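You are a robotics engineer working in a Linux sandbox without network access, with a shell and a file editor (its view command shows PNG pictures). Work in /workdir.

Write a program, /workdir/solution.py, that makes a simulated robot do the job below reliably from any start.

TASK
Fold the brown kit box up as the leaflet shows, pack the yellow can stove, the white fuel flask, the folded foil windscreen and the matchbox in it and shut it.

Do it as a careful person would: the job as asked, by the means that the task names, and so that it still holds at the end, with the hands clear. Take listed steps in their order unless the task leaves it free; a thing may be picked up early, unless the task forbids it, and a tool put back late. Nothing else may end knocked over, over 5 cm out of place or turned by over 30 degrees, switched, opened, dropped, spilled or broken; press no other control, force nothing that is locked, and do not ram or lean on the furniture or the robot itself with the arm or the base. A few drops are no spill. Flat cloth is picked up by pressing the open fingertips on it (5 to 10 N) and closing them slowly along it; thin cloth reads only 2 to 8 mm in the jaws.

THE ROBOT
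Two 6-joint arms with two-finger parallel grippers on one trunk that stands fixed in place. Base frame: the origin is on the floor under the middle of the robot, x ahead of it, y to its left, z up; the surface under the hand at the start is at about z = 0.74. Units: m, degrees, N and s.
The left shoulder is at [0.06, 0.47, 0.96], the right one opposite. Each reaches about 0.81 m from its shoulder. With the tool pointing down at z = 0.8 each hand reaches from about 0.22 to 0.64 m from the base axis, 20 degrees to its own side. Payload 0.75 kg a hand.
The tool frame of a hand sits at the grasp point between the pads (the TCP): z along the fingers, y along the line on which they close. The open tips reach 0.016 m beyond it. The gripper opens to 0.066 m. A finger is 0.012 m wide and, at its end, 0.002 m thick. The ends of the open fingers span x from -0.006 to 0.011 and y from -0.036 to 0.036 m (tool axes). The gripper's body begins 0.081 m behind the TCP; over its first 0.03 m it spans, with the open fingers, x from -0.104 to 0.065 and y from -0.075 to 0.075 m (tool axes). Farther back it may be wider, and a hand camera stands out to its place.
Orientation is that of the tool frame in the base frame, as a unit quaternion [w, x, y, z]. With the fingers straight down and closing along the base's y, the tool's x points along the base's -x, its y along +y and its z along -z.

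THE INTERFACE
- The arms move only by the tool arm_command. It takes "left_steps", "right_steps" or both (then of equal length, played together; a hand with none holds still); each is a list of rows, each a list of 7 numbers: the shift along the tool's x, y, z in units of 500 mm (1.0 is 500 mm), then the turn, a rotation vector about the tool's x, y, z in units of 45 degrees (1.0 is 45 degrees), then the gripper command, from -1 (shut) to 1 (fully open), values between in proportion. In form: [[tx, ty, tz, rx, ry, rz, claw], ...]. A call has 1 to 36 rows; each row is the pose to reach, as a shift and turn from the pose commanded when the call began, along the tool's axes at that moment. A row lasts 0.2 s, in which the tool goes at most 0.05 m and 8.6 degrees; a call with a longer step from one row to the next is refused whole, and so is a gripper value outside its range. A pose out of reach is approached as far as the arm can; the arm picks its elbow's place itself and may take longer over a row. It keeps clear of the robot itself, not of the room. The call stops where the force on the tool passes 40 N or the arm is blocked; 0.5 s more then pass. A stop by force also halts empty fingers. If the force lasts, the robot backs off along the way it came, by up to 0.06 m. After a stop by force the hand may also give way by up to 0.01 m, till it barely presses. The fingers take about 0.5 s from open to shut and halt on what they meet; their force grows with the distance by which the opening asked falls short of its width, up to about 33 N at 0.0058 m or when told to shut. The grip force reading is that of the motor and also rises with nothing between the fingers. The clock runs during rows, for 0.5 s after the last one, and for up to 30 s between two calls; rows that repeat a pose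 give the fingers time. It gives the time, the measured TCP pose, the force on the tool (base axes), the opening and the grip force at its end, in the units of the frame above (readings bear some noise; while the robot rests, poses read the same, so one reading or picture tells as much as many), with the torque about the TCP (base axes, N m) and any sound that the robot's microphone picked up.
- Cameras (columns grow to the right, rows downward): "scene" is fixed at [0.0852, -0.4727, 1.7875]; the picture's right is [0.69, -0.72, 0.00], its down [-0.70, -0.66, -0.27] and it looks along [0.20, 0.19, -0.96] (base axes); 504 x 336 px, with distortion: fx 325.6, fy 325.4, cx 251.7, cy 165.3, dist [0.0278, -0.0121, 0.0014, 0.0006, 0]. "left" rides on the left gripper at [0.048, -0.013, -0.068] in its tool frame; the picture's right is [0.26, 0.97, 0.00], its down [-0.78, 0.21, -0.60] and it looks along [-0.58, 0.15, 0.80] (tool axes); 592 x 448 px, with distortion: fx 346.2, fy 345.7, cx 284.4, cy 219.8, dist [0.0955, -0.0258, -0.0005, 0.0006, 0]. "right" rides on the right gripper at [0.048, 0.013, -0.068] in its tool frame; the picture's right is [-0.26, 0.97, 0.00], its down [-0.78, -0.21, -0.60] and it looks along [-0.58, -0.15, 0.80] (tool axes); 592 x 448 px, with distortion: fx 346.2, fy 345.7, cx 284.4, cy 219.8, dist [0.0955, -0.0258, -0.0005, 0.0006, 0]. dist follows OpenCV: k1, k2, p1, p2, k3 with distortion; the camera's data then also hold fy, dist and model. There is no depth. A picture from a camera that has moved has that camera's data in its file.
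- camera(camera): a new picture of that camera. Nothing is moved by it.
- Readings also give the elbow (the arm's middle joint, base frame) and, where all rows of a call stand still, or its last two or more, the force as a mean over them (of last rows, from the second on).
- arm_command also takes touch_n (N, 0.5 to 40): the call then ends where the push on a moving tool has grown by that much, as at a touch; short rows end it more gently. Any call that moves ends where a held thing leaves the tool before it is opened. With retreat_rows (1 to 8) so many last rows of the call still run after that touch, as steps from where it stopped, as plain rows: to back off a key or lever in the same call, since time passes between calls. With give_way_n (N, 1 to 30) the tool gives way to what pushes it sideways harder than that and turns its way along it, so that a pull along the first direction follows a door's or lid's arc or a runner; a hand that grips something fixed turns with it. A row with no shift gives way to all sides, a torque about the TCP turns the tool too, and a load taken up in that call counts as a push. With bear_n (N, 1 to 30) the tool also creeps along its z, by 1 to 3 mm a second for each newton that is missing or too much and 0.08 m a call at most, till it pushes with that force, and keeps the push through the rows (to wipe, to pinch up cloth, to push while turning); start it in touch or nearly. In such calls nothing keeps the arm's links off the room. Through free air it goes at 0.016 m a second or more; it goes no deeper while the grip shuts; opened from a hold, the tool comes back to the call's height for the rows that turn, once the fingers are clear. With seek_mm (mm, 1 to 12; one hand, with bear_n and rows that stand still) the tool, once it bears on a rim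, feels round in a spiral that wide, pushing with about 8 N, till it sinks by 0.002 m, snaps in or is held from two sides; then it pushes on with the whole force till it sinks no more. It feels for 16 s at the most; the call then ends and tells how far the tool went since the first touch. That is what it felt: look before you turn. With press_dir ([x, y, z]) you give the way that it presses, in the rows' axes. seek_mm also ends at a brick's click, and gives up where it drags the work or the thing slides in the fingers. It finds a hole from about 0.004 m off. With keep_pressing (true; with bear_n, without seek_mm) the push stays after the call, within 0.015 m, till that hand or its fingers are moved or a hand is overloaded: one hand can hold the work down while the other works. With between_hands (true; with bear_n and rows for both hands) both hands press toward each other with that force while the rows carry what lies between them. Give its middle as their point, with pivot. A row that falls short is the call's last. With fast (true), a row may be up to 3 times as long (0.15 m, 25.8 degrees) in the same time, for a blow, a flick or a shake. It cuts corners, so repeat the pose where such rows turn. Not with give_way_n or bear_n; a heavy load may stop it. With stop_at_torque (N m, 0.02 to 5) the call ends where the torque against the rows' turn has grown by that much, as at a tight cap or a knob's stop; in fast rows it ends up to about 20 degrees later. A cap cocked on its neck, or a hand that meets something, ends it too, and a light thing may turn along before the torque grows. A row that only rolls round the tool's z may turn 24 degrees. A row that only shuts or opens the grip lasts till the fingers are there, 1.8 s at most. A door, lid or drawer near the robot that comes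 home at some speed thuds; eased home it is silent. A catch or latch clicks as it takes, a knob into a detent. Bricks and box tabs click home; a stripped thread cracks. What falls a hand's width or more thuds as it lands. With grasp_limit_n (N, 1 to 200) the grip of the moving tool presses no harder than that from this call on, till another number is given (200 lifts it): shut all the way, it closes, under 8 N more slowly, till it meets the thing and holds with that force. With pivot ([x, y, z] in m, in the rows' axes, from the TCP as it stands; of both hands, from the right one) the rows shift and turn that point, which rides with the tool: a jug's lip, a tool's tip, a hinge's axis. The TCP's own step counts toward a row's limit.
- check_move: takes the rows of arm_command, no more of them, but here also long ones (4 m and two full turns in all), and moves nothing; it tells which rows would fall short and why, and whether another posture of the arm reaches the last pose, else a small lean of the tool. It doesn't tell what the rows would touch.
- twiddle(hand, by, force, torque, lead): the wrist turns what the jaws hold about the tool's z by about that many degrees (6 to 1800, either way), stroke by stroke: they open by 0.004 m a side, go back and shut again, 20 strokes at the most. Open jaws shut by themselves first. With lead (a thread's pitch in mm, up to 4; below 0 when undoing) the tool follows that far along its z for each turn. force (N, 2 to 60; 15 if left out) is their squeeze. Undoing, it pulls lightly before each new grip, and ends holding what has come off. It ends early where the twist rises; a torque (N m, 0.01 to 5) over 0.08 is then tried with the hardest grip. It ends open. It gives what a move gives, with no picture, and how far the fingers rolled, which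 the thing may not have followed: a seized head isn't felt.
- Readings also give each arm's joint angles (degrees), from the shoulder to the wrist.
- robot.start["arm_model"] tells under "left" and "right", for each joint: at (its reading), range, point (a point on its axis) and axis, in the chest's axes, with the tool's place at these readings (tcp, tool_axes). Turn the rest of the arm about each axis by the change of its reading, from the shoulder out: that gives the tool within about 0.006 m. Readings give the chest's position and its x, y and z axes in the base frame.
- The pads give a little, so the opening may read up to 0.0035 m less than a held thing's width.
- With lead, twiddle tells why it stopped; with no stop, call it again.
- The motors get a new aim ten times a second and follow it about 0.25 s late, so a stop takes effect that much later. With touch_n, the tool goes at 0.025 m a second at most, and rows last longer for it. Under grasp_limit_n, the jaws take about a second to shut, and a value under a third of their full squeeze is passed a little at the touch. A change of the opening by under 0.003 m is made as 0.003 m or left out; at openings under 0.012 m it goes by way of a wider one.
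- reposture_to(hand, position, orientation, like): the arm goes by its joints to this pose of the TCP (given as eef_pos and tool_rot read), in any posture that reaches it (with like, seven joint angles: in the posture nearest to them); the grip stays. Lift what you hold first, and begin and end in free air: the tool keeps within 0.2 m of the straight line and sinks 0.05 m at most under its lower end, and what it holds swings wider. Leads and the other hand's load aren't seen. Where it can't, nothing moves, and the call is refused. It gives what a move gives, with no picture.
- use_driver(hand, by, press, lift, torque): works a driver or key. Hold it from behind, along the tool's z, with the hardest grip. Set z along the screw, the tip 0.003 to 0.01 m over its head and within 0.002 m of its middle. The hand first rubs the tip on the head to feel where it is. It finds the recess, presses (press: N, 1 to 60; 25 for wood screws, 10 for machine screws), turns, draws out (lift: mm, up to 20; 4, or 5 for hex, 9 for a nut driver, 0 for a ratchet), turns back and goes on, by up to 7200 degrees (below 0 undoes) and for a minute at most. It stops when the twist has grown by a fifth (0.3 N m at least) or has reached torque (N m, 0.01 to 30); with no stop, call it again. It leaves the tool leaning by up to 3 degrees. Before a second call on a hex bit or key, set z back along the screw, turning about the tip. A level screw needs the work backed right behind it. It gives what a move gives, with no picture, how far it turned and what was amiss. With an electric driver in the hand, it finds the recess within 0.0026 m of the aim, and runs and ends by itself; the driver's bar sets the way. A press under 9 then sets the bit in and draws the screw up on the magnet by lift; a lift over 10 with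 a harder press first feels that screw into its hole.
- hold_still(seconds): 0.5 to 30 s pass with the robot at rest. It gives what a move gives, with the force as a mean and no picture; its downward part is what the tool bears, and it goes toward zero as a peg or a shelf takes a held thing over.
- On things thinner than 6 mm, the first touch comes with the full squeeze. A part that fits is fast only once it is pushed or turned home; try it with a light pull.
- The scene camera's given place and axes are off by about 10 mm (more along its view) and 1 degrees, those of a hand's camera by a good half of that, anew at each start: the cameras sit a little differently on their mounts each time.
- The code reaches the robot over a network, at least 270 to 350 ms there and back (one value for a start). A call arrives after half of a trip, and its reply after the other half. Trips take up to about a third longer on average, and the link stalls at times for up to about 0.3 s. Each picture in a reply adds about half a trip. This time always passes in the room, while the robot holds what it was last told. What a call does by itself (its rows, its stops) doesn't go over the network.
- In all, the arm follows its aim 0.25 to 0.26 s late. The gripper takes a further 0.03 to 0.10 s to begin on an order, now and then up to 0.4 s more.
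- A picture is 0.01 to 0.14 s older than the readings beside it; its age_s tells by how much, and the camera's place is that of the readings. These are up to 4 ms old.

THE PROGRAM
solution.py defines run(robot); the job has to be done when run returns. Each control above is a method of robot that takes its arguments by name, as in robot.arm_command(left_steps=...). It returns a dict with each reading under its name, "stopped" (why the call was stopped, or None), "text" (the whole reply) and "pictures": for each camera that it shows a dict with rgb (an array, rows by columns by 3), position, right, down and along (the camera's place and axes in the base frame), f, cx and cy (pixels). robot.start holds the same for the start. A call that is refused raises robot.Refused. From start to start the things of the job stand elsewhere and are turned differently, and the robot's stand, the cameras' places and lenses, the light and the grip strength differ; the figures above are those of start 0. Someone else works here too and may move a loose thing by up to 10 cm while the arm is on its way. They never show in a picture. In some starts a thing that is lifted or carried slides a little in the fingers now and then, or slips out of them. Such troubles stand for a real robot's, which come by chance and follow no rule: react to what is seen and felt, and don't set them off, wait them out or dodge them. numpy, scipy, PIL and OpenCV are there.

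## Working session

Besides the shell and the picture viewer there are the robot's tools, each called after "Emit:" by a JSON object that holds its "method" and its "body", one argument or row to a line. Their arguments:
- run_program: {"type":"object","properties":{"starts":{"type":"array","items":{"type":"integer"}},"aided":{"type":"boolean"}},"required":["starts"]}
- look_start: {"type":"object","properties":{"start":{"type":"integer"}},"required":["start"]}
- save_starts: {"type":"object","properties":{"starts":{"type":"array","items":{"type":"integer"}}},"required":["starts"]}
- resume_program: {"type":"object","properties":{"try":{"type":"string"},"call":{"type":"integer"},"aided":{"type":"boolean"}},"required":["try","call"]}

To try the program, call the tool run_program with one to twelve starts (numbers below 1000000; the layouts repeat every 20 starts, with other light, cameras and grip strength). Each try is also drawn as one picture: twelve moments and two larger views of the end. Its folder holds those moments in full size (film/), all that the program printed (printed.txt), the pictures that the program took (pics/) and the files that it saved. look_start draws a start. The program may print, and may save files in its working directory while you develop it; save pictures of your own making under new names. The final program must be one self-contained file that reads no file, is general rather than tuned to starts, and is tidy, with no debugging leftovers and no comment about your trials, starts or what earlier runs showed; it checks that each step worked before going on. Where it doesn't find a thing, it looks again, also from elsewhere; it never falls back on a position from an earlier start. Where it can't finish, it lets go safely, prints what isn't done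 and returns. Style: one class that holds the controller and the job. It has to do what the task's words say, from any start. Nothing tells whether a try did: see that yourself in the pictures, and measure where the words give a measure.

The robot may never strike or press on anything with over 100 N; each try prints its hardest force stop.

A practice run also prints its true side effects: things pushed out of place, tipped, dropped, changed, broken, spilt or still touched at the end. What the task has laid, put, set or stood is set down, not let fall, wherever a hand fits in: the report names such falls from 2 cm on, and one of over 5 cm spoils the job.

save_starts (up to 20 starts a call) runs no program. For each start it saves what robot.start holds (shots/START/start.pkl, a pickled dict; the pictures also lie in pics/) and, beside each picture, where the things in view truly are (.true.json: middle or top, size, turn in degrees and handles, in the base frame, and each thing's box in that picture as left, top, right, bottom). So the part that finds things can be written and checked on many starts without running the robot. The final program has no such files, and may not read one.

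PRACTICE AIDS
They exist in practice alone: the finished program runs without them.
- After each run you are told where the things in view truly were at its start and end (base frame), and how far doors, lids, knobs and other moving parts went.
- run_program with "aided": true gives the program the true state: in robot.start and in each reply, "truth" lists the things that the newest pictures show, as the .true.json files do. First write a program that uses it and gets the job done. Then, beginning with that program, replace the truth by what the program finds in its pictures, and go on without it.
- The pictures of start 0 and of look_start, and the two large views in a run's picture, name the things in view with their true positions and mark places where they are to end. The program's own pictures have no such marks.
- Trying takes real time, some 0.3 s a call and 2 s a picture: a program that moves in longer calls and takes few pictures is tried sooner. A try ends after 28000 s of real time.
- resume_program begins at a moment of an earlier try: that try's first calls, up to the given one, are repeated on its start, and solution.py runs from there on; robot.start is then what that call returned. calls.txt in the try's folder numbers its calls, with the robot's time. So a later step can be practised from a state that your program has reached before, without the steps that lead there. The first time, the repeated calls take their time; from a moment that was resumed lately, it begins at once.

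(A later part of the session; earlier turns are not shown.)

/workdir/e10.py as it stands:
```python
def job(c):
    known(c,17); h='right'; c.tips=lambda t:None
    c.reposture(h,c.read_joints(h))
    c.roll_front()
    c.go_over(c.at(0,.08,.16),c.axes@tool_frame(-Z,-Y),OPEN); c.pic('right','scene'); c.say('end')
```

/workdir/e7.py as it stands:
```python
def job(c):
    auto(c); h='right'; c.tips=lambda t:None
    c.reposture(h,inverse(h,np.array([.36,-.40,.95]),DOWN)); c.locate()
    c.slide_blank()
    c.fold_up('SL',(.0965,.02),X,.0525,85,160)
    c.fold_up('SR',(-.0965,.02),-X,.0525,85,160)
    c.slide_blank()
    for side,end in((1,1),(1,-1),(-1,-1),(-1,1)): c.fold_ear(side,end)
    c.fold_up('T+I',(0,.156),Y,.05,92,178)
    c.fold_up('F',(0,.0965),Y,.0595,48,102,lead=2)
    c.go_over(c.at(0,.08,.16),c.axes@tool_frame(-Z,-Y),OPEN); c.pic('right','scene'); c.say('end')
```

View /workdir/v/a.png

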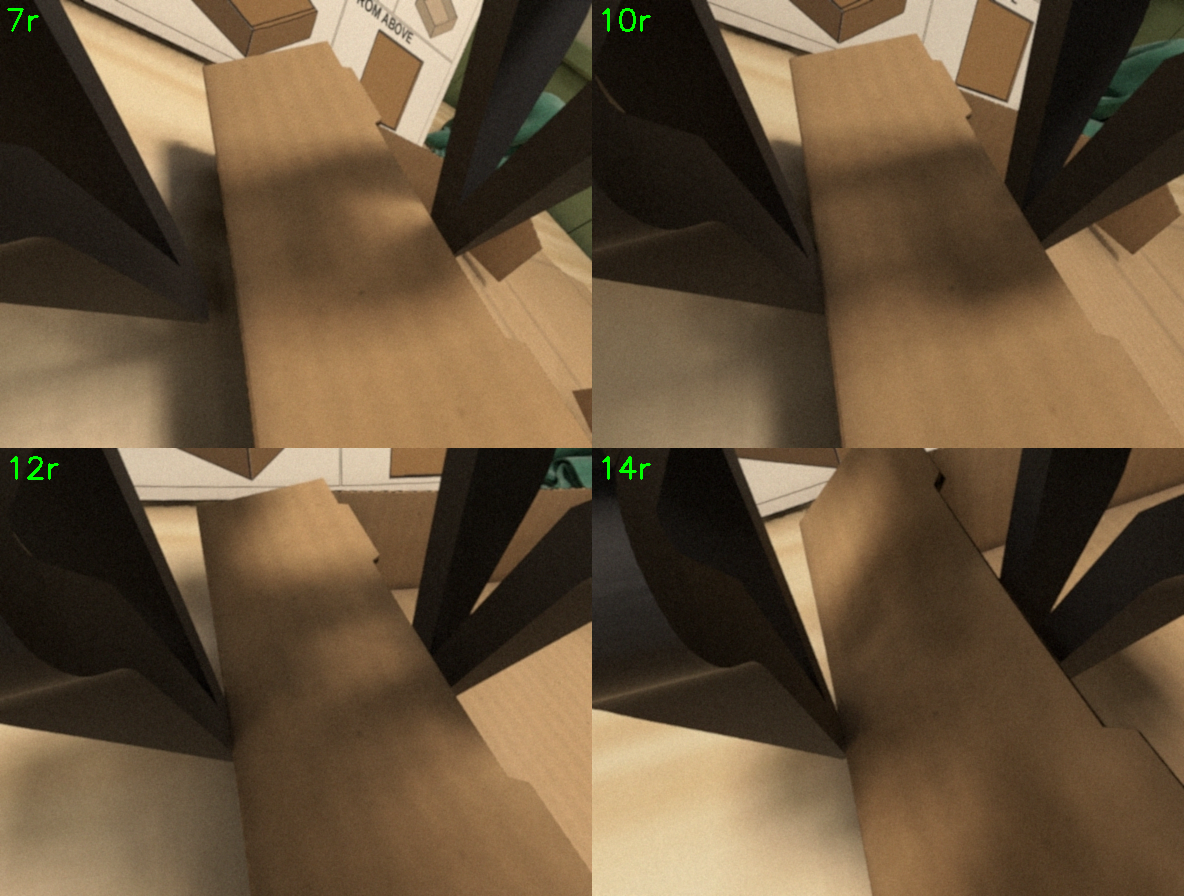

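```bash
cd /workdir; wc -l src/*.py e7.py e10.py
```

```text
   37 src/d_log.py
  100 src/p0_head.py
  141 src/p1_motion.py
  198 src/p4_fold.py
   39 src/p5_front.py
   11 e7.py
    5 e10.py
  531 total
```

```bash
cd /workdir; cat src/p0_head.py src/p1_motion.py
```

```text
"""Fold a roll-end mailer box, pack four goods in it and shut it."""
import cv2
import numpy as np
from scipy.ndimage import gaussian_filter1d
from scipy.spatial.transform import Rotation

# ---- arms: waist, shoulder, elbow, forearm roll, wrist pitch, tool roll (degrees)
HANDS = ('left', 'right')
SHOULDER = {'left': np.array([.06, .47, .96]), 'right': np.array([.06, -.47, .96])}
MIRROR = {'left': np.array([-1, 1, 1, -1, 1, -1]), 'right': np.ones(6)}
UPPER, FORE, HAND = np.hypot(.06, .3), .3, .1998
BEND = np.degrees(np.arctan2(.06, .3))
Q_LOW = np.array([-170, -95, 24, -168, -100, -168])
Q_HIGH = np.array([170, 67, 172, 168, 122, 168])
FRICTION = np.array([.2, .52, .5, .14, .15, .3])     # how far each joint trails its command
STIFFNESS = np.array([1.4, 4.5, 4., .4, .8, .3])     # N m per degree
OPEN, TIP = .066, .0165
TABLE, CARD = .74, .003
WORK_PLACE = np.array([.415, -.385, TABLE])
MAX_TILT, PIN, GRIP, DRAG = 42, 23, 10, .00025
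DOWN = np.diag([-1., 1., -1.])
X, Y, Z = np.eye(3)


def rot(axis, degrees):
    c, s = np.cos(np.radians(degrees)), np.sin(np.radians(degrees))
    x, y, z = axis
    k = np.array([[0, -z, y], [z, 0, -x], [-y, x, 0]])
    return np.eye(3) + s * k + (1 - c) * k @ k


def from_rotvec(v):
    return Rotation.from_rotvec(v).as_matrix()


def to_rotvec(m):
    return Rotation.from_matrix(m).as_rotvec()


def unit(v):
    return np.asarray(v, float) / np.linalg.norm(v)


def tool_frame(along, closing):
    """Tool axes from the direction of the fingers and the line on which they close."""
    z = unit(along)
    y = unit(closing - z * np.dot(closing, z))
    return np.array([np.cross(y, z), y, z]).T


def links(hand, q):
    """Tool pose, and a point and the axis of each joint."""
    a = rot(Z, q[0])
    elbow = SHOULDER[hand] + a @ rot(Y, q[1]) @ [.06, 0, .3]
    b = a @ rot(Y, q[1] + q[2] - 90)
    wrist = elbow + b[:, 0] * FORE
    c = b @ rot(X, q[3]) @ rot(Y, q[4])
    axes = c @ rot(X, q[5]) @ rot(Y, 90)
    return (wrist + axes[:, 2] * HAND, axes,
            np.array([SHOULDER[hand], SHOULDER[hand], elbow, wrist, wrist, wrist]),
            np.array([a[:, 2], a[:, 1], a[:, 1], b[:, 0], c[:, 1], c[:, 0]]))


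def forward(hand, q):
    return links(hand, q)[:2]


def inverse(hand, p, axes, near=None):
    """Joint angles for a tool pose; a pose beyond reach shows as a straight elbow."""
    w = p - axes[:, 2] * HAND - SHOULDER[hand]
    d = np.clip(np.linalg.norm(w), .02, UPPER + FORE - 1e-5)
    waist = np.degrees(np.arctan2(w[1], w[0]))
    inner = np.degrees(np.arccos((UPPER ** 2 + FORE ** 2 - d * d) / (2 * UPPER * FORE)))
    lift = np.degrees(np.arccos((UPPER ** 2 + d * d - FORE ** 2) / (2 * UPPER * d)))
    shoulder = 90 - np.degrees(np.arctan2(w[2], np.hypot(w[0], w[1]))) - lift - BEND
    elbow = 180 - inner + BEND
    m = (rot(Z, waist) @ rot(Y, shoulder + elbow - 90)).T @ axes @ rot(Y, -90)
    wrist = np.degrees([np.arctan2(m[1, 0], -m[2, 0]), np.arccos(np.clip(m[0, 0], -1, 1)),
                        np.arctan2(m[0, 1], m[0, 2])])
    if near is not None:
        both = np.array([wrist, wrist * [1, -1, 1] + [180, 0, 180]])
        both = (both - near[3:] + 180) % 360 - 180 + near[3:]
        wrist = both[np.abs(both - near[3:]).sum(1).argmin()]
    return np.array([waist, shoulder, elbow, *wrist])


def joint_margin(q):
    return np.minimum(q - Q_LOW, Q_HIGH - q).min(-1)


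def gravity_sag(hand, q):
    """How far the joints hang below their command."""
    _, axes, points, joint_axes = links(hand, q)
    masses = [((points[1] + points[2]) / 2, .8, 1), ((points[2] + points[3]) / 2, .9, 2),
              (points[3] + axes[:, 2] * .09, .9, 5)]
    torque = np.array([sum(joint_axes[j] @ np.cross(c - points[j], -9.8 * m * Z)
                           for c, m, last in masses if j <= last) for j in range(6)])
    return torque * [0, .08, .15, .7, .25, 0]


class Trouble(Exception):
    """A step did not work."""


class KitBoxPacker:
    def __init__(self, robot):
        self.robot = robot
        self.reply = robot.start
        self.offset = {h: np.zeros(6) for h in HANDS}    # true joint angles less their readings
        self.command, self.target, self.lag, self.trim, self.push, self.opening = {}, {}, {}, {}, {}, {}
        self.adrift = set(HANDS)                         # hands whose commanded pose is known only roughly
        for hand in HANDS:
            self.resync(hand)
            self.opening[hand] = OPEN

    # ------------------------------------------------------------------ motion
    def read_pose(self, hand):
        w, x, y, z = self.reply[hand + '_tool_rot']
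        return np.array(self.reply[hand + '_eef_pos']), Rotation.from_quat([x, y, z, w]).as_matrix()

    def read_joints(self, hand):
        coarse = np.delete(self.reply[hand + '_joint angles'], 2) * MIRROR[hand]
        return inverse(hand, self.read_pose(hand)[0], forward(hand, coarse)[1], coarse)

    def pose(self, hand):
        """Where the tool truly is."""
        return forward(hand, self.read_joints(hand) + self.offset[hand])

    def aim(self, hand):
        """Where the tool was last sent."""
        return forward(hand, self.target[hand] + self.offset[hand])

    def resync(self, hand):
        self.command[hand] = self.read_pose(hand)
        self.target[hand] = self.read_joints(hand)
        self.lag[hand], self.trim[hand], self.push[hand] = np.zeros(6), np.zeros(6), np.zeros(3)

    def reposture(self, hand, q):
        """Go to a posture by the robot's own joint move, which also fixes the commanded pose."""
        p, axes = forward(hand, q)
        x, y, z, w = Rotation.from_matrix(axes).as_quat()
        self.reply = self.robot.reposture_to(hand=hand, position=list(p), orientation=[w, x, y, z],
                                             like=list(np.insert(q * MIRROR[hand], 2, 0)))
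        self.resync(hand)
        self.command[hand] = p, axes
        self.adrift.discard(hand)

    def line(self, hand, way, step, turn):
        """Rows (joints, opening, push) through the poses of way; None keeps a value."""
        (p0, r0), q = self.aim(hand), self.target[hand] + self.offset[hand]
        opening, push0, rows = self.opening[hand], self.push[hand], []
        for point in way:
            p, r, wide, push = (*point, None, None, None)[:4]
            p, r = p0 if p is None else np.asarray(p, float), r0 if r is None else r
            opening = opening if wide is None else wide
            push = push0 if push is None else np.asarray(push, float)
            v = to_rotvec(r0.T @ r)
            n = int(max(np.linalg.norm(p - p0) / step, np.degrees(np.linalg.norm(v)) / turn,
                        np.linalg.norm(push - push0) / 4)) + 1
            for s in np.arange(1, n + 1) / n:
                q = inverse(hand, p0 + s * (p - p0), r0 @ from_rotvec(s * v), q)
                rows.append((q - self.offset[hand], opening, push0 + s * (push - push0)))
            p0, r0, push0 = p, r, push
        return rows

    def commanded(self, hand, q, push):
        """The pose to command so that the joints come to rest at q and the tips push as asked."""
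        self.lag[hand] = np.clip(self.lag[hand] + 4 * (q - self.target[hand]), -FRICTION, FRICTION)
        self.target[hand], self.push[hand] = q, push
        p, axes, points, joint_axes = links(hand, q)
        torque = (joint_axes * np.cross(p + axes[:, 2] * TIP - points, push)).sum(1)
        return forward(hand, q + self.lag[hand] + self.trim[hand] - gravity_sag(hand, q) + torque / STIFFNESS)

    def play(self, rows, **options):
        """Send rows (a list for each hand); returns why the robot stopped early, or None."""
        count = max(map(len, rows.values()))
        queue = {}
        for hand, own in rows.items():
            if min(joint_margin(q) for q, _, _ in own) < -4:
                raise Trouble(f'a move is beyond the reach of the {hand} arm')
            own = own + own[-1:] * (count - len(own))
            queue[hand] = [(*self.commanded(hand, q, push), wide) for q, wide, push in own]
        queue = self.subdivide(queue)
        while next(iter(queue.values())):
            steps, last = {}, {}
            for hand, poses in queue.items():
                p0, r0 = self.command[hand]
                steps[hand] = [[*(r0.T @ (p - p0) / .5), *np.degrees(to_rotvec(r0.T @ r)) / 45,
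                                float(np.clip(2 * wide / OPEN - 1, -1, 1))] for p, r, wide in poses[:36]]
            n = min(next((i for i, row in enumerate(own) if np.linalg.norm(row[3:6]) > 3.6), 36)
                    for own in steps.values())
            self.reply = self.robot.arm_command(**{h + '_steps': own[:n] for h, own in steps.items()}, **options)
            for hand, poses in queue.items():
                *self.command[hand], self.opening[hand] = poses[:n][-1]
                del poses[:n]
            short = next((f'{key}: {self.reply[key]}' for key in self.reply if 'out of reach' in key), None)
            if self.reply['stopped'] or short:
                for hand in queue:
                    self.resync(hand)
                    self.adrift.add(hand)
                return self.reply['stopped'] or short
        return None

    def subdivide(self, queue):
        """Split the rows that are longer than the robot takes."""
        out = {hand: [] for hand in queue}
        before = {hand: self.command[hand] for hand in queue}
        for row in zip(*queue.values()):
            steps = {hand: (p - before[hand][0], to_rotvec(before[hand][1].T @ r), wide)
                     for hand, (p, r, wide) in zip(queue, row)}
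            n = 1 + int(max(max(np.linalg.norm(d) / .048, np.linalg.norm(v) / .146) for d, v, _ in steps.values()))
            for hand, (d, v, wide) in steps.items():
                p0, r0 = before[hand]
                out[hand] += [(p0 + d * s, r0 @ from_rotvec(v * s), wide) for s in np.arange(1, n + 1) / n]
                before[hand] = out[hand][-1][:2]
        return out

    def move(self, hand, *way, step=.02, turn=6, rest=0, **options):
        rows = self.line(hand, way, step, turn)
        return self.play({hand: rows + rows[-1:] * rest}, **options)

    def swing(self, hand, p, axes, opening=None):
        """Go to a pose along a straight line in joint space."""
        q0, q1 = self.target[hand], inverse(hand, np.asarray(p, float), axes) - self.offset[hand]
        p0, r0 = forward(hand, q0)
        n = 1 + int(max(np.abs(q1 - q0).max() / 7, np.linalg.norm(p - p0) / .04))
        wide = self.opening[hand] if opening is None else opening
        return self.play({hand: [(q0 + (q1 - q0) * s, wide, np.zeros(3)) for s in np.arange(1, n + 1) / n]})

    def settle(self, hand, tolerance=.001, tries=3):
        """In free air, work off what the tool is left off its aim by the joints' friction."""
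        for _ in range(tries):
            miss = self.target[hand] - self.read_joints(hand)
            if np.linalg.norm(self.aim(hand)[0] - self.pose(hand)[0]) < tolerance:
                break
            off = np.abs(miss) > .04
            turned = off & (miss * self.lag[hand] < 0)
            self.trim[hand] += np.where(off & ~turned, miss, 0)
            self.lag[hand] = np.where(off, np.sign(miss) * FRICTION, self.lag[hand])
            self.move(hand, (None,), rest=1)
```

```bash
cd /workdir; cat src/p4_fold.py src/p5_front.py src/d_log.py e7.py e10.py x_hg.py mk.sh last.sh
```

```text
    # ------------------------------------------------------------------ folding
    def at(self, x, y, z):
        """A point of the box, z above the table."""
        return self.origin + self.axes @ [x, y, z]

    def best_turn(self, poses):
        """Of the two ways to turn the hand about its fingers, the one that suits the joints through poses."""
        options = []
        for flip in (np.eye(3), rot(Z, 180)):
            q, margin = None, np.inf
            for p, r in poses:
                q = inverse('right', p, r @ flip, q)
                margin = min(margin, joint_margin(q))
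            roll = inverse('right', poses[0][0], poses[0][1] @ flip)[5] - self.target['right'][5]
            options.append((min(margin, 25) - abs(roll) / 50, flip))
        return max(options, key=lambda option: option[0])[1]

    def go_over(self, p, axes, opening, height=.12):
        """Bring the right hand over a place, clear of the box on its way."""
        now, r = self.aim('right')
        if now[2] < TABLE + height - .005:
            self.move('right', ([*now[:2], TABLE + height], r), step=.03)
        self.swing('right', [*p[:2], max(p[2], TABLE + height)], axes, opening)
        if 'right' in self.adrift:
            self.reposture('right', self.target['right'])

    def bear(self, force):
        """With the tips down, push till about that force is felt."""
        for _ in range(3):
            miss = force - self.reply['right_contact_force'][2]
            if abs(miss) < 3:
                break
            push = np.clip(.7 * miss - self.push['right'][2], 6, force + 8)
            self.move('right', (None, None, None, -Z * push), rest=1)

    def press(self, p, axes, force):
        """Set the tips down and bear on them; returns how much higher than aimed they came to rest."""
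        self.move('right', (p + Z * .004, axes))
        self.move('right', (p, axes, None, -Z * 4), step=.003, rest=1)
        rise = self.pose('right')[0][2] - p[2]
        self.move('right', (p + Z * rise, axes, None, -Z * force * .6), rest=1)
        self.bear(force)
        return self.pose('right')[0][2] - p[2]

    def slide_blank(self, tolerance=.018):
        """Drag the box to the work place, by its floor and its lid in turn."""
        spots = np.array([[0, .06, CARD + TIP], [0, -.25, CARD + TIP]])
        for _ in range(6):
            self.locate()
            shifts = [WORK_PLACE + spot - self.at(*spot) for spot in spots]
            if max(map(np.linalg.norm, shifts)) < tolerance:
                return
            i = int(np.argmax(np.linalg.norm(shifts, axis=1)))
            p, shift = self.at(*spots[i]), shifts[i]
            turn = np.degrees(np.arcsin(np.clip(-shift @ self.axes[:, 0] / (spots[i] - spots[1 - i])[1], -.6, .6)))
            axes = DOWN @ self.best_turn([(p, DOWN)])
            self.go_over(p, axes, 0)
            goal = p + shift + unit(shift) * .006 + Z * self.press(p, axes, 12)
            self.move('right', (goal, rot(Z, turn) @ axes), step=.012, turn=3, rest=1)
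            self.say('slid')
            self.move('right', (self.pose('right')[0], None, None, np.zeros(3)), (goal + Z * .1,))

    def tip_pose(self, point, tilt, off):
        """The tool across the crease in work, leaning inward by tilt, with the spot that lies
        so far outward of the middle between its tips at the point."""
        lean = rot(np.cross(self.outward, Z), tilt)
        return point + lean @ (Z * TIP - self.outward * off), lean @ tool_frame(-Z, self.outward) @ self.turn

    def tip_now(self, off):
        p, axes = self.pose('right')
        return p + axes[:, 2] * TIP + axes[:, 1] * np.sign(axes[:, 1] @ self.outward) * off

    def catch_flat(self, edge, wide):
        """Bring the outer tip against the edge of a flat panel and the inner one down on the card;
        returns the tilt at which both bear."""
        about, tilt = np.cross(self.outward, Z), -6
        spot = edge + self.outward * .006
        self.move('right', (*self.tip_pose(spot + Z * .01, tilt, wide / 2), wide))
        self.move('right', (*self.tip_pose(spot, tilt, wide / 2), None, -Z * 3), step=.003, rest=1)
        spot = edge - self.outward * .005 + Z * (self.tip_now(wide / 2) - edge)[2]
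        for lift in (.0005, .0015, .0025):
            self.move('right', (*self.tip_pose(spot + Z * lift, tilt, wide / 2), None, np.zeros(3)), step=.004, rest=1)
            if (self.tip_now(wide / 2) - spot) @ self.outward < .003:
                break
        self.tips('pushed')
        spot[:2] = self.tip_now(wide / 2)[:2]
        self.move('right', (*self.tip_pose(spot, tilt, wide / 2), None, -Z * 14), rest=1)
        self.tips('pressed')
        first = self.reply['right_wrist_torque'] @ about
        while tilt < 1 and first - self.reply['right_wrist_torque'] @ about < .45:
            tilt += .5
            self.move('right', self.tip_pose(spot, tilt, wide / 2), rest=1)
        self.bear(PIN)
        self.tips(f'level {tilt}')
        self.pin = spot - rot(about, tilt) @ self.outward * wide
        return tilt

    def catch_raised(self, edge, wide):
        """Bring the outer finger against the edge of a raised panel and the inner tip down on the card."""
        spot = edge + Z * (CARD + .003)
        self.move('right', (*self.tip_pose(spot + self.outward * .007, 0, wide / 2), wide))
        self.move('right', self.tip_pose(spot - self.outward * .002, 0, wide / 2), step=.004)
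        self.pin = edge + Z * CARD - self.outward * (wide + .002)
        self.pin[2] += self.press(*self.tip_pose(self.pin, 0, -wide / 2), PIN)
        self.tips('pressed')
        return 0

    def stroke(self, hinge, length, angle, goal, flat):
        """Pin the card inside the crease, catch the panel's edge and swing it up toward the goal angle."""
        def span(degrees, tilt):
            """The opening at which the outer finger meets the panel."""
            a, t = np.radians([degrees, tilt])
            if degrees - tilt < 90:
                return inside * np.cos(t) + length * np.cos(a - t) + CARD / 2 * np.sin(a - t)
            return (inside * np.sin(a) + CARD * (.5 - .5 * np.cos(a))) / np.sin(a - t)

        inside = 0
        reach = max(span(min(angle, 90), 0), .004)
        inside = .006 if flat else min(OPEN - .002 - reach, .82 * length)
        wide, edge = reach + inside, hinge + self.outward * reach
        self.turn = np.eye(3)
        self.turn = self.best_turn([self.tip_pose(edge, t, 0) for t in range(0, MAX_TILT + 1, 6)])
        self.go_over(*self.tip_pose(edge + self.outward * .007, 0, wide / 2), wide)
        tilt = self.catch_flat(edge, wide) if flat else self.catch_raised(edge, wide)
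        for _ in range(3):
            self.move('right', (*self.tip_pose(self.pin, tilt, .0005 - wide / 2), wide - .006), grasp_limit_n=GRIP, rest=3)
            if self.reply['right_finger_force'] > 3 or inside < .007 or angle > 40:
                break
            inside, wide = inside - .005, wide - .005
        if angle < 40:
            inside += np.clip(self.reply['right_width'] + .001 - wide, -.005, 0)
        wide = reach + inside
        self.tips('closed')
        way = [(0, t, wide) for t in np.arange(tilt + .5, .5, .5)] if flat else []
        steepest = min(MAX_TILT, np.degrees(np.arcsin(min(.55 * length / inside, 1))))
        goal = min(goal, 90 + steepest + np.degrees(np.arcsin(min((inside * np.cos(np.radians(steepest)) - CARD) / length, 1))))
        up_the_finger = length * np.sin(np.radians(angle))
        for degrees in np.linspace(angle, goal, int((goal - angle) / 5) + 2)[1:]:
            x, z = inside + length * np.cos(np.radians(degrees)), length * np.sin(np.radians(degrees))
            rolling = np.degrees(np.arctan2(z, x) - np.arcsin(min(up_the_finger / np.hypot(x, z), 1)))
            if rolling > steepest and degrees - steepest < 45:
                break
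            tilt = min(max(tilt, rolling if degrees - tilt < 52 else 0, degrees - 65), steepest)
            way.append((degrees, tilt, span(degrees, tilt)))
        push = -self.push['right'][2]
        for part in np.array_split(way, (len(way) + 3) // 4):
            rows = []
            for angle, tilt, wide in part:
                firm = np.interp(angle - tilt, [40, 60], [1, 0])
                pin = self.pin + self.outward * DRAG * tilt * firm + Z * .0025 * np.sin(np.radians(max(tilt, 0)))
                rows.append((*self.tip_pose(pin, tilt, .0005 - wide / 2), wide - .004 - .004 * firm, -Z * push * (.7 + .3 * firm)))
            self.move('right', *rows, turn=2 if flat else 4, rest=1, grasp_limit_n=GRIP if angle < 110 else 20)
            self.say(f' to {angle:.0f} tilt {tilt:.0f} w {wide*1e3:.0f}')
            if flat and self.reply['right_finger_force'] < 1.5:
                return self.move('right', (self.pose('right')[0] + Z * .06, None, None, np.zeros(3)))
            push = np.clip(push + .6 * (PIN * (.7 + .3 * firm) - self.reply['right_contact_force'][2]), 8, 36)
        self.reply = self.robot.hold_still(seconds=8)
        wide = self.reply['right_width']
        self.move('right', *[(*self.tip_pose(self.pin, tilt * (1 - s), -w / 2), w, -Z * 6)
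                             for s, w in zip(np.linspace(0, 1, 12), np.linspace(wide, OPEN, 12))][1:], turn=4)
        self.move('right', (*self.tip_pose(self.pin + Z * .005, 0, -OPEN / 2), None, np.zeros(3)),
                  self.tip_pose(self.pin + Z * .01 + self.outward * .004, 0, -OPEN / 2),
                  self.tip_pose(self.pin + Z * .1 + self.outward * .004, 0, -OPEN / 2))
        self.say(' released')

    def fold_up(self, name, crease, outward, length, rest, goal, lead=0):
        """Fold the panel of that length up from the crease, stroke by stroke, till it rests at that angle."""
        for _ in range(10):
            self.slide_blank(.03)
            angle = self.angle(name)
            if angle > rest:
                return
            self.outward = self.axes @ outward
            self.stroke(self.at(*crease, 0), length, max(angle, 0) + lead, goal, angle < 7 and not lead)
        raise Trouble(f'the {name} does not stay up')

    def fold_ear(self, side, end):
        self.locate()
        lean = rot(Y, side * (90 - self.angle('SL' if side > 0 else 'SR')))
        hinge = self.at(side * .0965, end * .0935, CARD / 2)

        def pose(degrees, height=.027):
            r = self.axes @ lean @ rot(Z, side * end * degrees)
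            return hinge + r @ [0, end * .035, height + TIP], r @ tool_frame(-Z, X) @ turn

        turn = np.eye(3)
        turn = self.best_turn([pose(a) for a in range(0, 145, 16)])
        self.go_over(*pose(0, .08), .04)
        self.move('right', pose(0, .08), pose(0))
        self.move('right', (None, None, 0), grasp_limit_n=20, rest=2)
        self.move('right', *[pose(a) for a in np.linspace(0, 143, 19)], turn=8, rest=1)
        self.say(' ear folded')
        self.reply = self.robot.hold_still(seconds=8)
        self.move('right', *[pose(a) for a in np.linspace(143, 88, 8)], turn=8)
        self.move('right', (None, None, .03), rest=1)
        self.move('right', pose(88, .08))
        self.say(' ear released')

    def roll_front(self):
        """Take the inner wall by its two edges, carry it over the ears and down, and squeeze it home."""
        def ray(degrees):
            return self.outward * np.cos(np.radians(degrees)) + Z * np.sin(np.radians(degrees))

        def pose(angle, back=0):
            """The hand that holds the inner wall at that angle, and the width between its fingers."""
            stand = np.interp(angle, [inner, 180, 200, 220, 235], [wall, 64, 76, 85, 90])
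            tilt = np.interp(angle, [145, 180, 205, 225, 240], [-35, 0, 22, 10, 0])
            corner = hinge + .053 * ray(stand)
            top = corner + .0065 * ray(stand + np.interp(angle, [170, 270], [0, 80]))
            edge = top + .05 * ray(angle)
            wide = max((corner - edge) @ ray(tilt), (top - edge) @ ray(tilt)) + CARD / 2
            middle = edge + ray(tilt) * wide / 2 + ray(tilt - 90) * (.009 - back)
            middle[2] = max(middle[2], TABLE + .008)
            return (*self.tip_pose(middle, tilt, 0), wide - .01)

        self.locate()
        self.outward, hinge = self.axes[:, 1], self.at(0, .0965, CARD / 2)
        wall, inner = self.angle('F'), self.angle('F+T+I')
        way = np.linspace(inner, 268, 28)
        self.turn = np.eye(3)
        self.turn = self.best_turn([pose(angle)[:2] for angle in way])
        self.go_over(*pose(inner, .04)[:2], OPEN, height=.15)
        self.move('right', pose(inner, .04)[:2], pose(inner)[:2], rest=1)
        self.pic('right')
        self.move('right', pose(inner), grasp_limit_n=8, rest=4)
        self.say(' gripped')
        for part in np.array_split(way, 7):
            self.move('right', *[pose(angle) for angle in part], step=.006, turn=3, rest=1)
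            self.say(f' to {part[-1].round()}')
            self.pic('right')
        self.move('right', (None, None, 0), grasp_limit_n=200, rest=4)
        self.say(' squeezed')
        self.pic('right')
        self.move('right', (None, None, .04), rest=2)
        self.say(' opened')
        self.move('right', (self.aim('right')[0] + Z * .1,))
import pickle
SHORT={'front wall':'F','wall top':'T','inner wall':'I','right side':'SR','left side':'SL','right front ear':'eRF','left front ear':'eLF','right back ear':'eRB','left back ear':'eLB','back wall':'B','lid':'L','left lid wing':'wL','right lid wing':'wR','lid flap':'fl'}
class Spy:
    def __init__(s,robot):
        s.r=robot; s.start=robot.start; s.Refused=robot.Refused; s.log=[dict(robot.start,call='start',n=0)]; s.th={}; s.shown={}; s.out=open('out.txt','w'); s.note(robot.start); s.owner=None
    def note(s,o):
        s.last=o
        for t in o.get('truth') or []: s.th[t['name']]=t
    def __getattr__(s,name):
        f=getattr(s.r,name)
        def g(**k):
            o=f(**k); s.note(o); s.log.append(dict(o,call=name,n=len(s.log),args={a:b for a,b in k.items() if not a.endswith('steps')},snap=s.owner.snap() if s.owner else None)); return o
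        return g
    def angles(s):
        return ' '.join(f"{SHORT[t['name'][14:]]}={t['now']:.0f}" for t in sorted(s.last.get('truth') or [],key=lambda t:list(SHORT).index(t['name'][14:]) if t['name'][14:] in SHORT else 0) if 'now' in t and t['name'][14:] in SHORT and abs(t['now'])>1.4 and (abs(t['now']-s.shown.get(t['name'],0))>1.2 and not s.shown.update({t['name']:t['now']})))
class Dev(KitBoxPacker):
    def snap(s): return dict(target=dict(s.target),command=dict(s.command),offset=dict(s.offset))
    def tbox(s):
        t=s.robot.th['brown kit box']; return np.array([*t['centre'][:2],.74]),rot(Z,t['yaw']-180)
    def say(s,tag='',h='right'):
        o=s.reply; t=s.robot.th.get('brown kit box',dict(centre=[0]*3,yaw=0,tilt=0)); e=(s.pose(h)[0]-s.aim(h)[0])*1e3
        ex=[f'{k}:{v}' for k,v in o.items() if k not in s.robot.start and 'allow a turn' not in k and 'mean' not in k and 'so far' not in k]
        f=lambda v,n=0:'['+' '.join(f'{a:.{n}f}' for a in v)+']'
        print(f"#{len(s.robot.log)-1} {tag} e{f(e)} F{f(o[h+'_contact_force'])} w{o[h+'_width']*1e3:.1f}/{o[h+'_finger_force']:.0f} b{f(np.array(t['centre'][:2])*1e3)}{(t['yaw'])%360-180:.0f}",s.robot.angles(),(o['stopped'] or '')[:12],*ex,file=s.robot.out,flush=True)
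    def tips(s,tag):
        p,r=s.pose('right'); w=s.reply['right_width']; n=s.outward; o,B=s.tbox(); i,u=s.tip_now(-w/2)-o,s.tip_now(w/2)-o
        print(f"  {tag} t{np.degrees(np.arcsin(r[:,2]@n)):.1f} q{s.reply['right_wrist_torque']@np.cross(n,Z):.1f} F{s.reply['right_contact_force'][2]:.0f} i{i@n*1e3:.1f},{i[2]*1e3:.1f} o{u@n*1e3:.1f},{u[2]*1e3:.1f} g{s.reply['right_finger_force']:.0f}",'STOP' if s.reply['stopped'] else '',end=';',file=s.robot.out)
    def locate(s):
        s.pic('scene','right'); s.origin,s.axes=s.tbox()
    def angle(s,name):
        return sum(s.robot.th['brown kit box '+k]['now'] for k,v in SHORT.items() if v in name.split('+'))
    def pic(s,*cams):
        for c in cams: s.robot.camera(camera=c)
def run(robot):
    spy=Spy(robot); c=Dev(spy); spy.owner=c
    try: job(c)
    finally: pickle.dump(spy.log,open('log.pkl','wb'))
def job(c):
    auto(c); h='right'; c.tips=lambda t:None
    c.reposture(h,inverse(h,np.array([.36,-.40,.95]),DOWN)); c.locate()
    c.slide_blank()
    c.fold_up('SL',(.0965,.02),X,.0525,85,160)
    c.fold_up('SR',(-.0965,.02),-X,.0525,85,160)
    c.slide_blank()
    for side,end in((1,1),(1,-1),(-1,-1),(-1,1)): c.fold_ear(side,end)
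    c.fold_up('T+I',(0,.156),Y,.05,92,178)
    c.fold_up('F',(0,.0965),Y,.0595,48,102,lead=2)
    c.go_over(c.at(0,.08,.16),c.axes@tool_frame(-Z,-Y),OPEN); c.pic('right','scene'); c.say('end')
def job(c):
    known(c,17); h='right'; c.tips=lambda t:None
    c.reposture(h,c.read_joints(h))
    c.roll_front()
    c.go_over(c.at(0,.08,.16),c.axes@tool_frame(-Z,-Y),OPEN); c.pic('right','scene'); c.say('end')
class Hg:
    """hinge helper: H point, n outward, a axis"""
    def __init__(s,c,H,n,flip=1):
        o,B=c.tbox(); s.H=o+B@np.array(H); s.n=B@np.array(n,float); s.a=np.cross(s.n,Z); s.R0=tool_frame(-Z,flip*s.n)
    def tip(s,d,z,phi,off):   # the point 'off' outward of the tool axis at the tips goes to (d,z) from the hinge
        Q=rot(s.a,phi); R=Q@s.R0
        return s.H+s.n*d+Z*z-Q@(s.n*off-Z*TIP),R
    def pol(s,th,r,phi,off): return s.tip(r*np.cos(np.radians(th)),r*np.sin(np.radians(th)),phi,off)
    def face(s,th,r): return s.pol(th,r,th-90,0)
def arc(f,a,b): return [f(t) for t in np.linspace(a,b,int(abs(b-a)/5)+2)]
OFF={17:([1.66,.04,-.31,-3.89,.5,1.74],[-.28,1.23,-1.24,1.26,1.06,.57]),6:([-.93,-.26,-.09,1.64,1.38,-1.55],[.07,.25,.12,-.29,-1.56,.28]),12:([-.63,-.25,-.04,1.13,.16,-1.5],[-.73,.72,-.21,1.32,-1.22,-1.5])}
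def known(c,n): c.offset['right'],c.offset['left']=map(np.array,OFF[n])
def auto(c):
    import itertools
    p=np.array(c.robot.start['right_eef_pos']); n=min(POS,key=lambda k:np.linalg.norm(p-POS[k])); known(c,n)
POS={6: [0.3341, -0.1132, 1.0238], 12: [0.4149, -0.2472, 1.0274], 17: [0.3967, -0.2802, 1.0192]}
#!/bin/bash
cd /workdir; cat src/p[0-8]*.py src/d_log.py x_hg.py $1 > solution.py; python3 -c "import ast;ast.parse(open('solution.py').read())"
#!/bin/bash
cd /workdir; n=$(ls runs | tail -1 | cut -c1-3); for d in runs/${n}_*; do echo == $d; cat $d/out.txt; done
```

```bash
cd /workdir; ls runs | tail -5; ./last.sh; cat show.py; ls runs/043*/ runs/043*/film
```

```text
039_start12
040_start12
041_start12
042_start17
043_start17
== runs/043_start17
#8  gripped e[-2 -3 -5] F[0 1 2] w50.1/6 b[423 -415]-1 F=45 I=93 SR=82 SL=81 eRB=81 eLB=81 
#9  to 153.0 e[-2 -1 -5] F[8 6 -5] w49.9/6 b[424 -420]-1 I=100 
#11  to 172.0 e[-2 -1 -5] F[6 5 -4] w49.2/9 b[424 -421]-1 F=55 I=109 
#13  to 191.0 e[0 0 0] F[-2 1 0] w41.9/0 b[425 -439]0 F=50 T=2 I=93 stopped in r stopped in row 9 (right hand):the held thing left the tool; the commanded pose is now the measured one
#15  to 211.0 e[5 2 5] F[-7 -2 3] w41.9/0 b[427 -448]-1 F=38 
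#17  to 230.0 e[6 1 5] F[-7 -2 3] w33.1/0 b[427 -465]-1 F=35 eRF=79 eLF=79 
#19  to 249.0 e[6 1 8] F[-8 -4 7] w29.2/6 b[427 -464]-1 F=28 
#21  to 268.0 e[8 -3 7] F[-7 -4 8] w29.0/10 b[428 -460]-2 F=26 
#23  squeezed e[8 -2 9] F[-4 -3 13] w26.0/33 b[428 -460]-2 T=6 
#25  opened e[9 0 7] F[0 -2 6] w40.0/0 b[428 -460]-2 F=28 
#31 end e[0 0 0] F[1 1 3] w66.0/0 b[427 -459]-2 F=36 I=86 
import sys,glob
from dev import *
def load(run=None):
    d=sorted(glob.glob('runs/*'))[-1] if run is None else sorted(glob.glob(f'runs/{run}*'))[0]
    return pickle.load(open(d+'/log.pkl','rb'))
if __name__=='__main__':
    a=sys.argv[1:]; L=load(None if a[0]=='-' else a[0]); sc=float(a[1]); n=int(a[2]); sel=[int(i) for i in a[3:]]
    ims=[]
    for o in L[1:]:
        for c,p in (o.get('pictures') or {}).items():
            if sel and o['n'] not in sel: continue
            im=(p['rgb'][::-1,::-1] if c!='scene' else cv2.resize(p['rgb'],(592,395))).copy(); cv2.putText(im,f"{o['n']}{c[0]}",(5,30),0,1,(0,255,0),2); ims.append(im)
    save(grid(ims,n),scale=sc)
runs/043_start17/:
calls.txt
film
film.png
log.pkl
out.txt
pics
printed.txt
solution.py

runs/043_start17/film:
00_0s.png
01_37s.png
02_78s.png
03_131s.png
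04_186s.png
05_265s.png
06_330s.png
07_458s.png
08_635s.png
09_787s.png
10_926s.png
11_1015s.png
```

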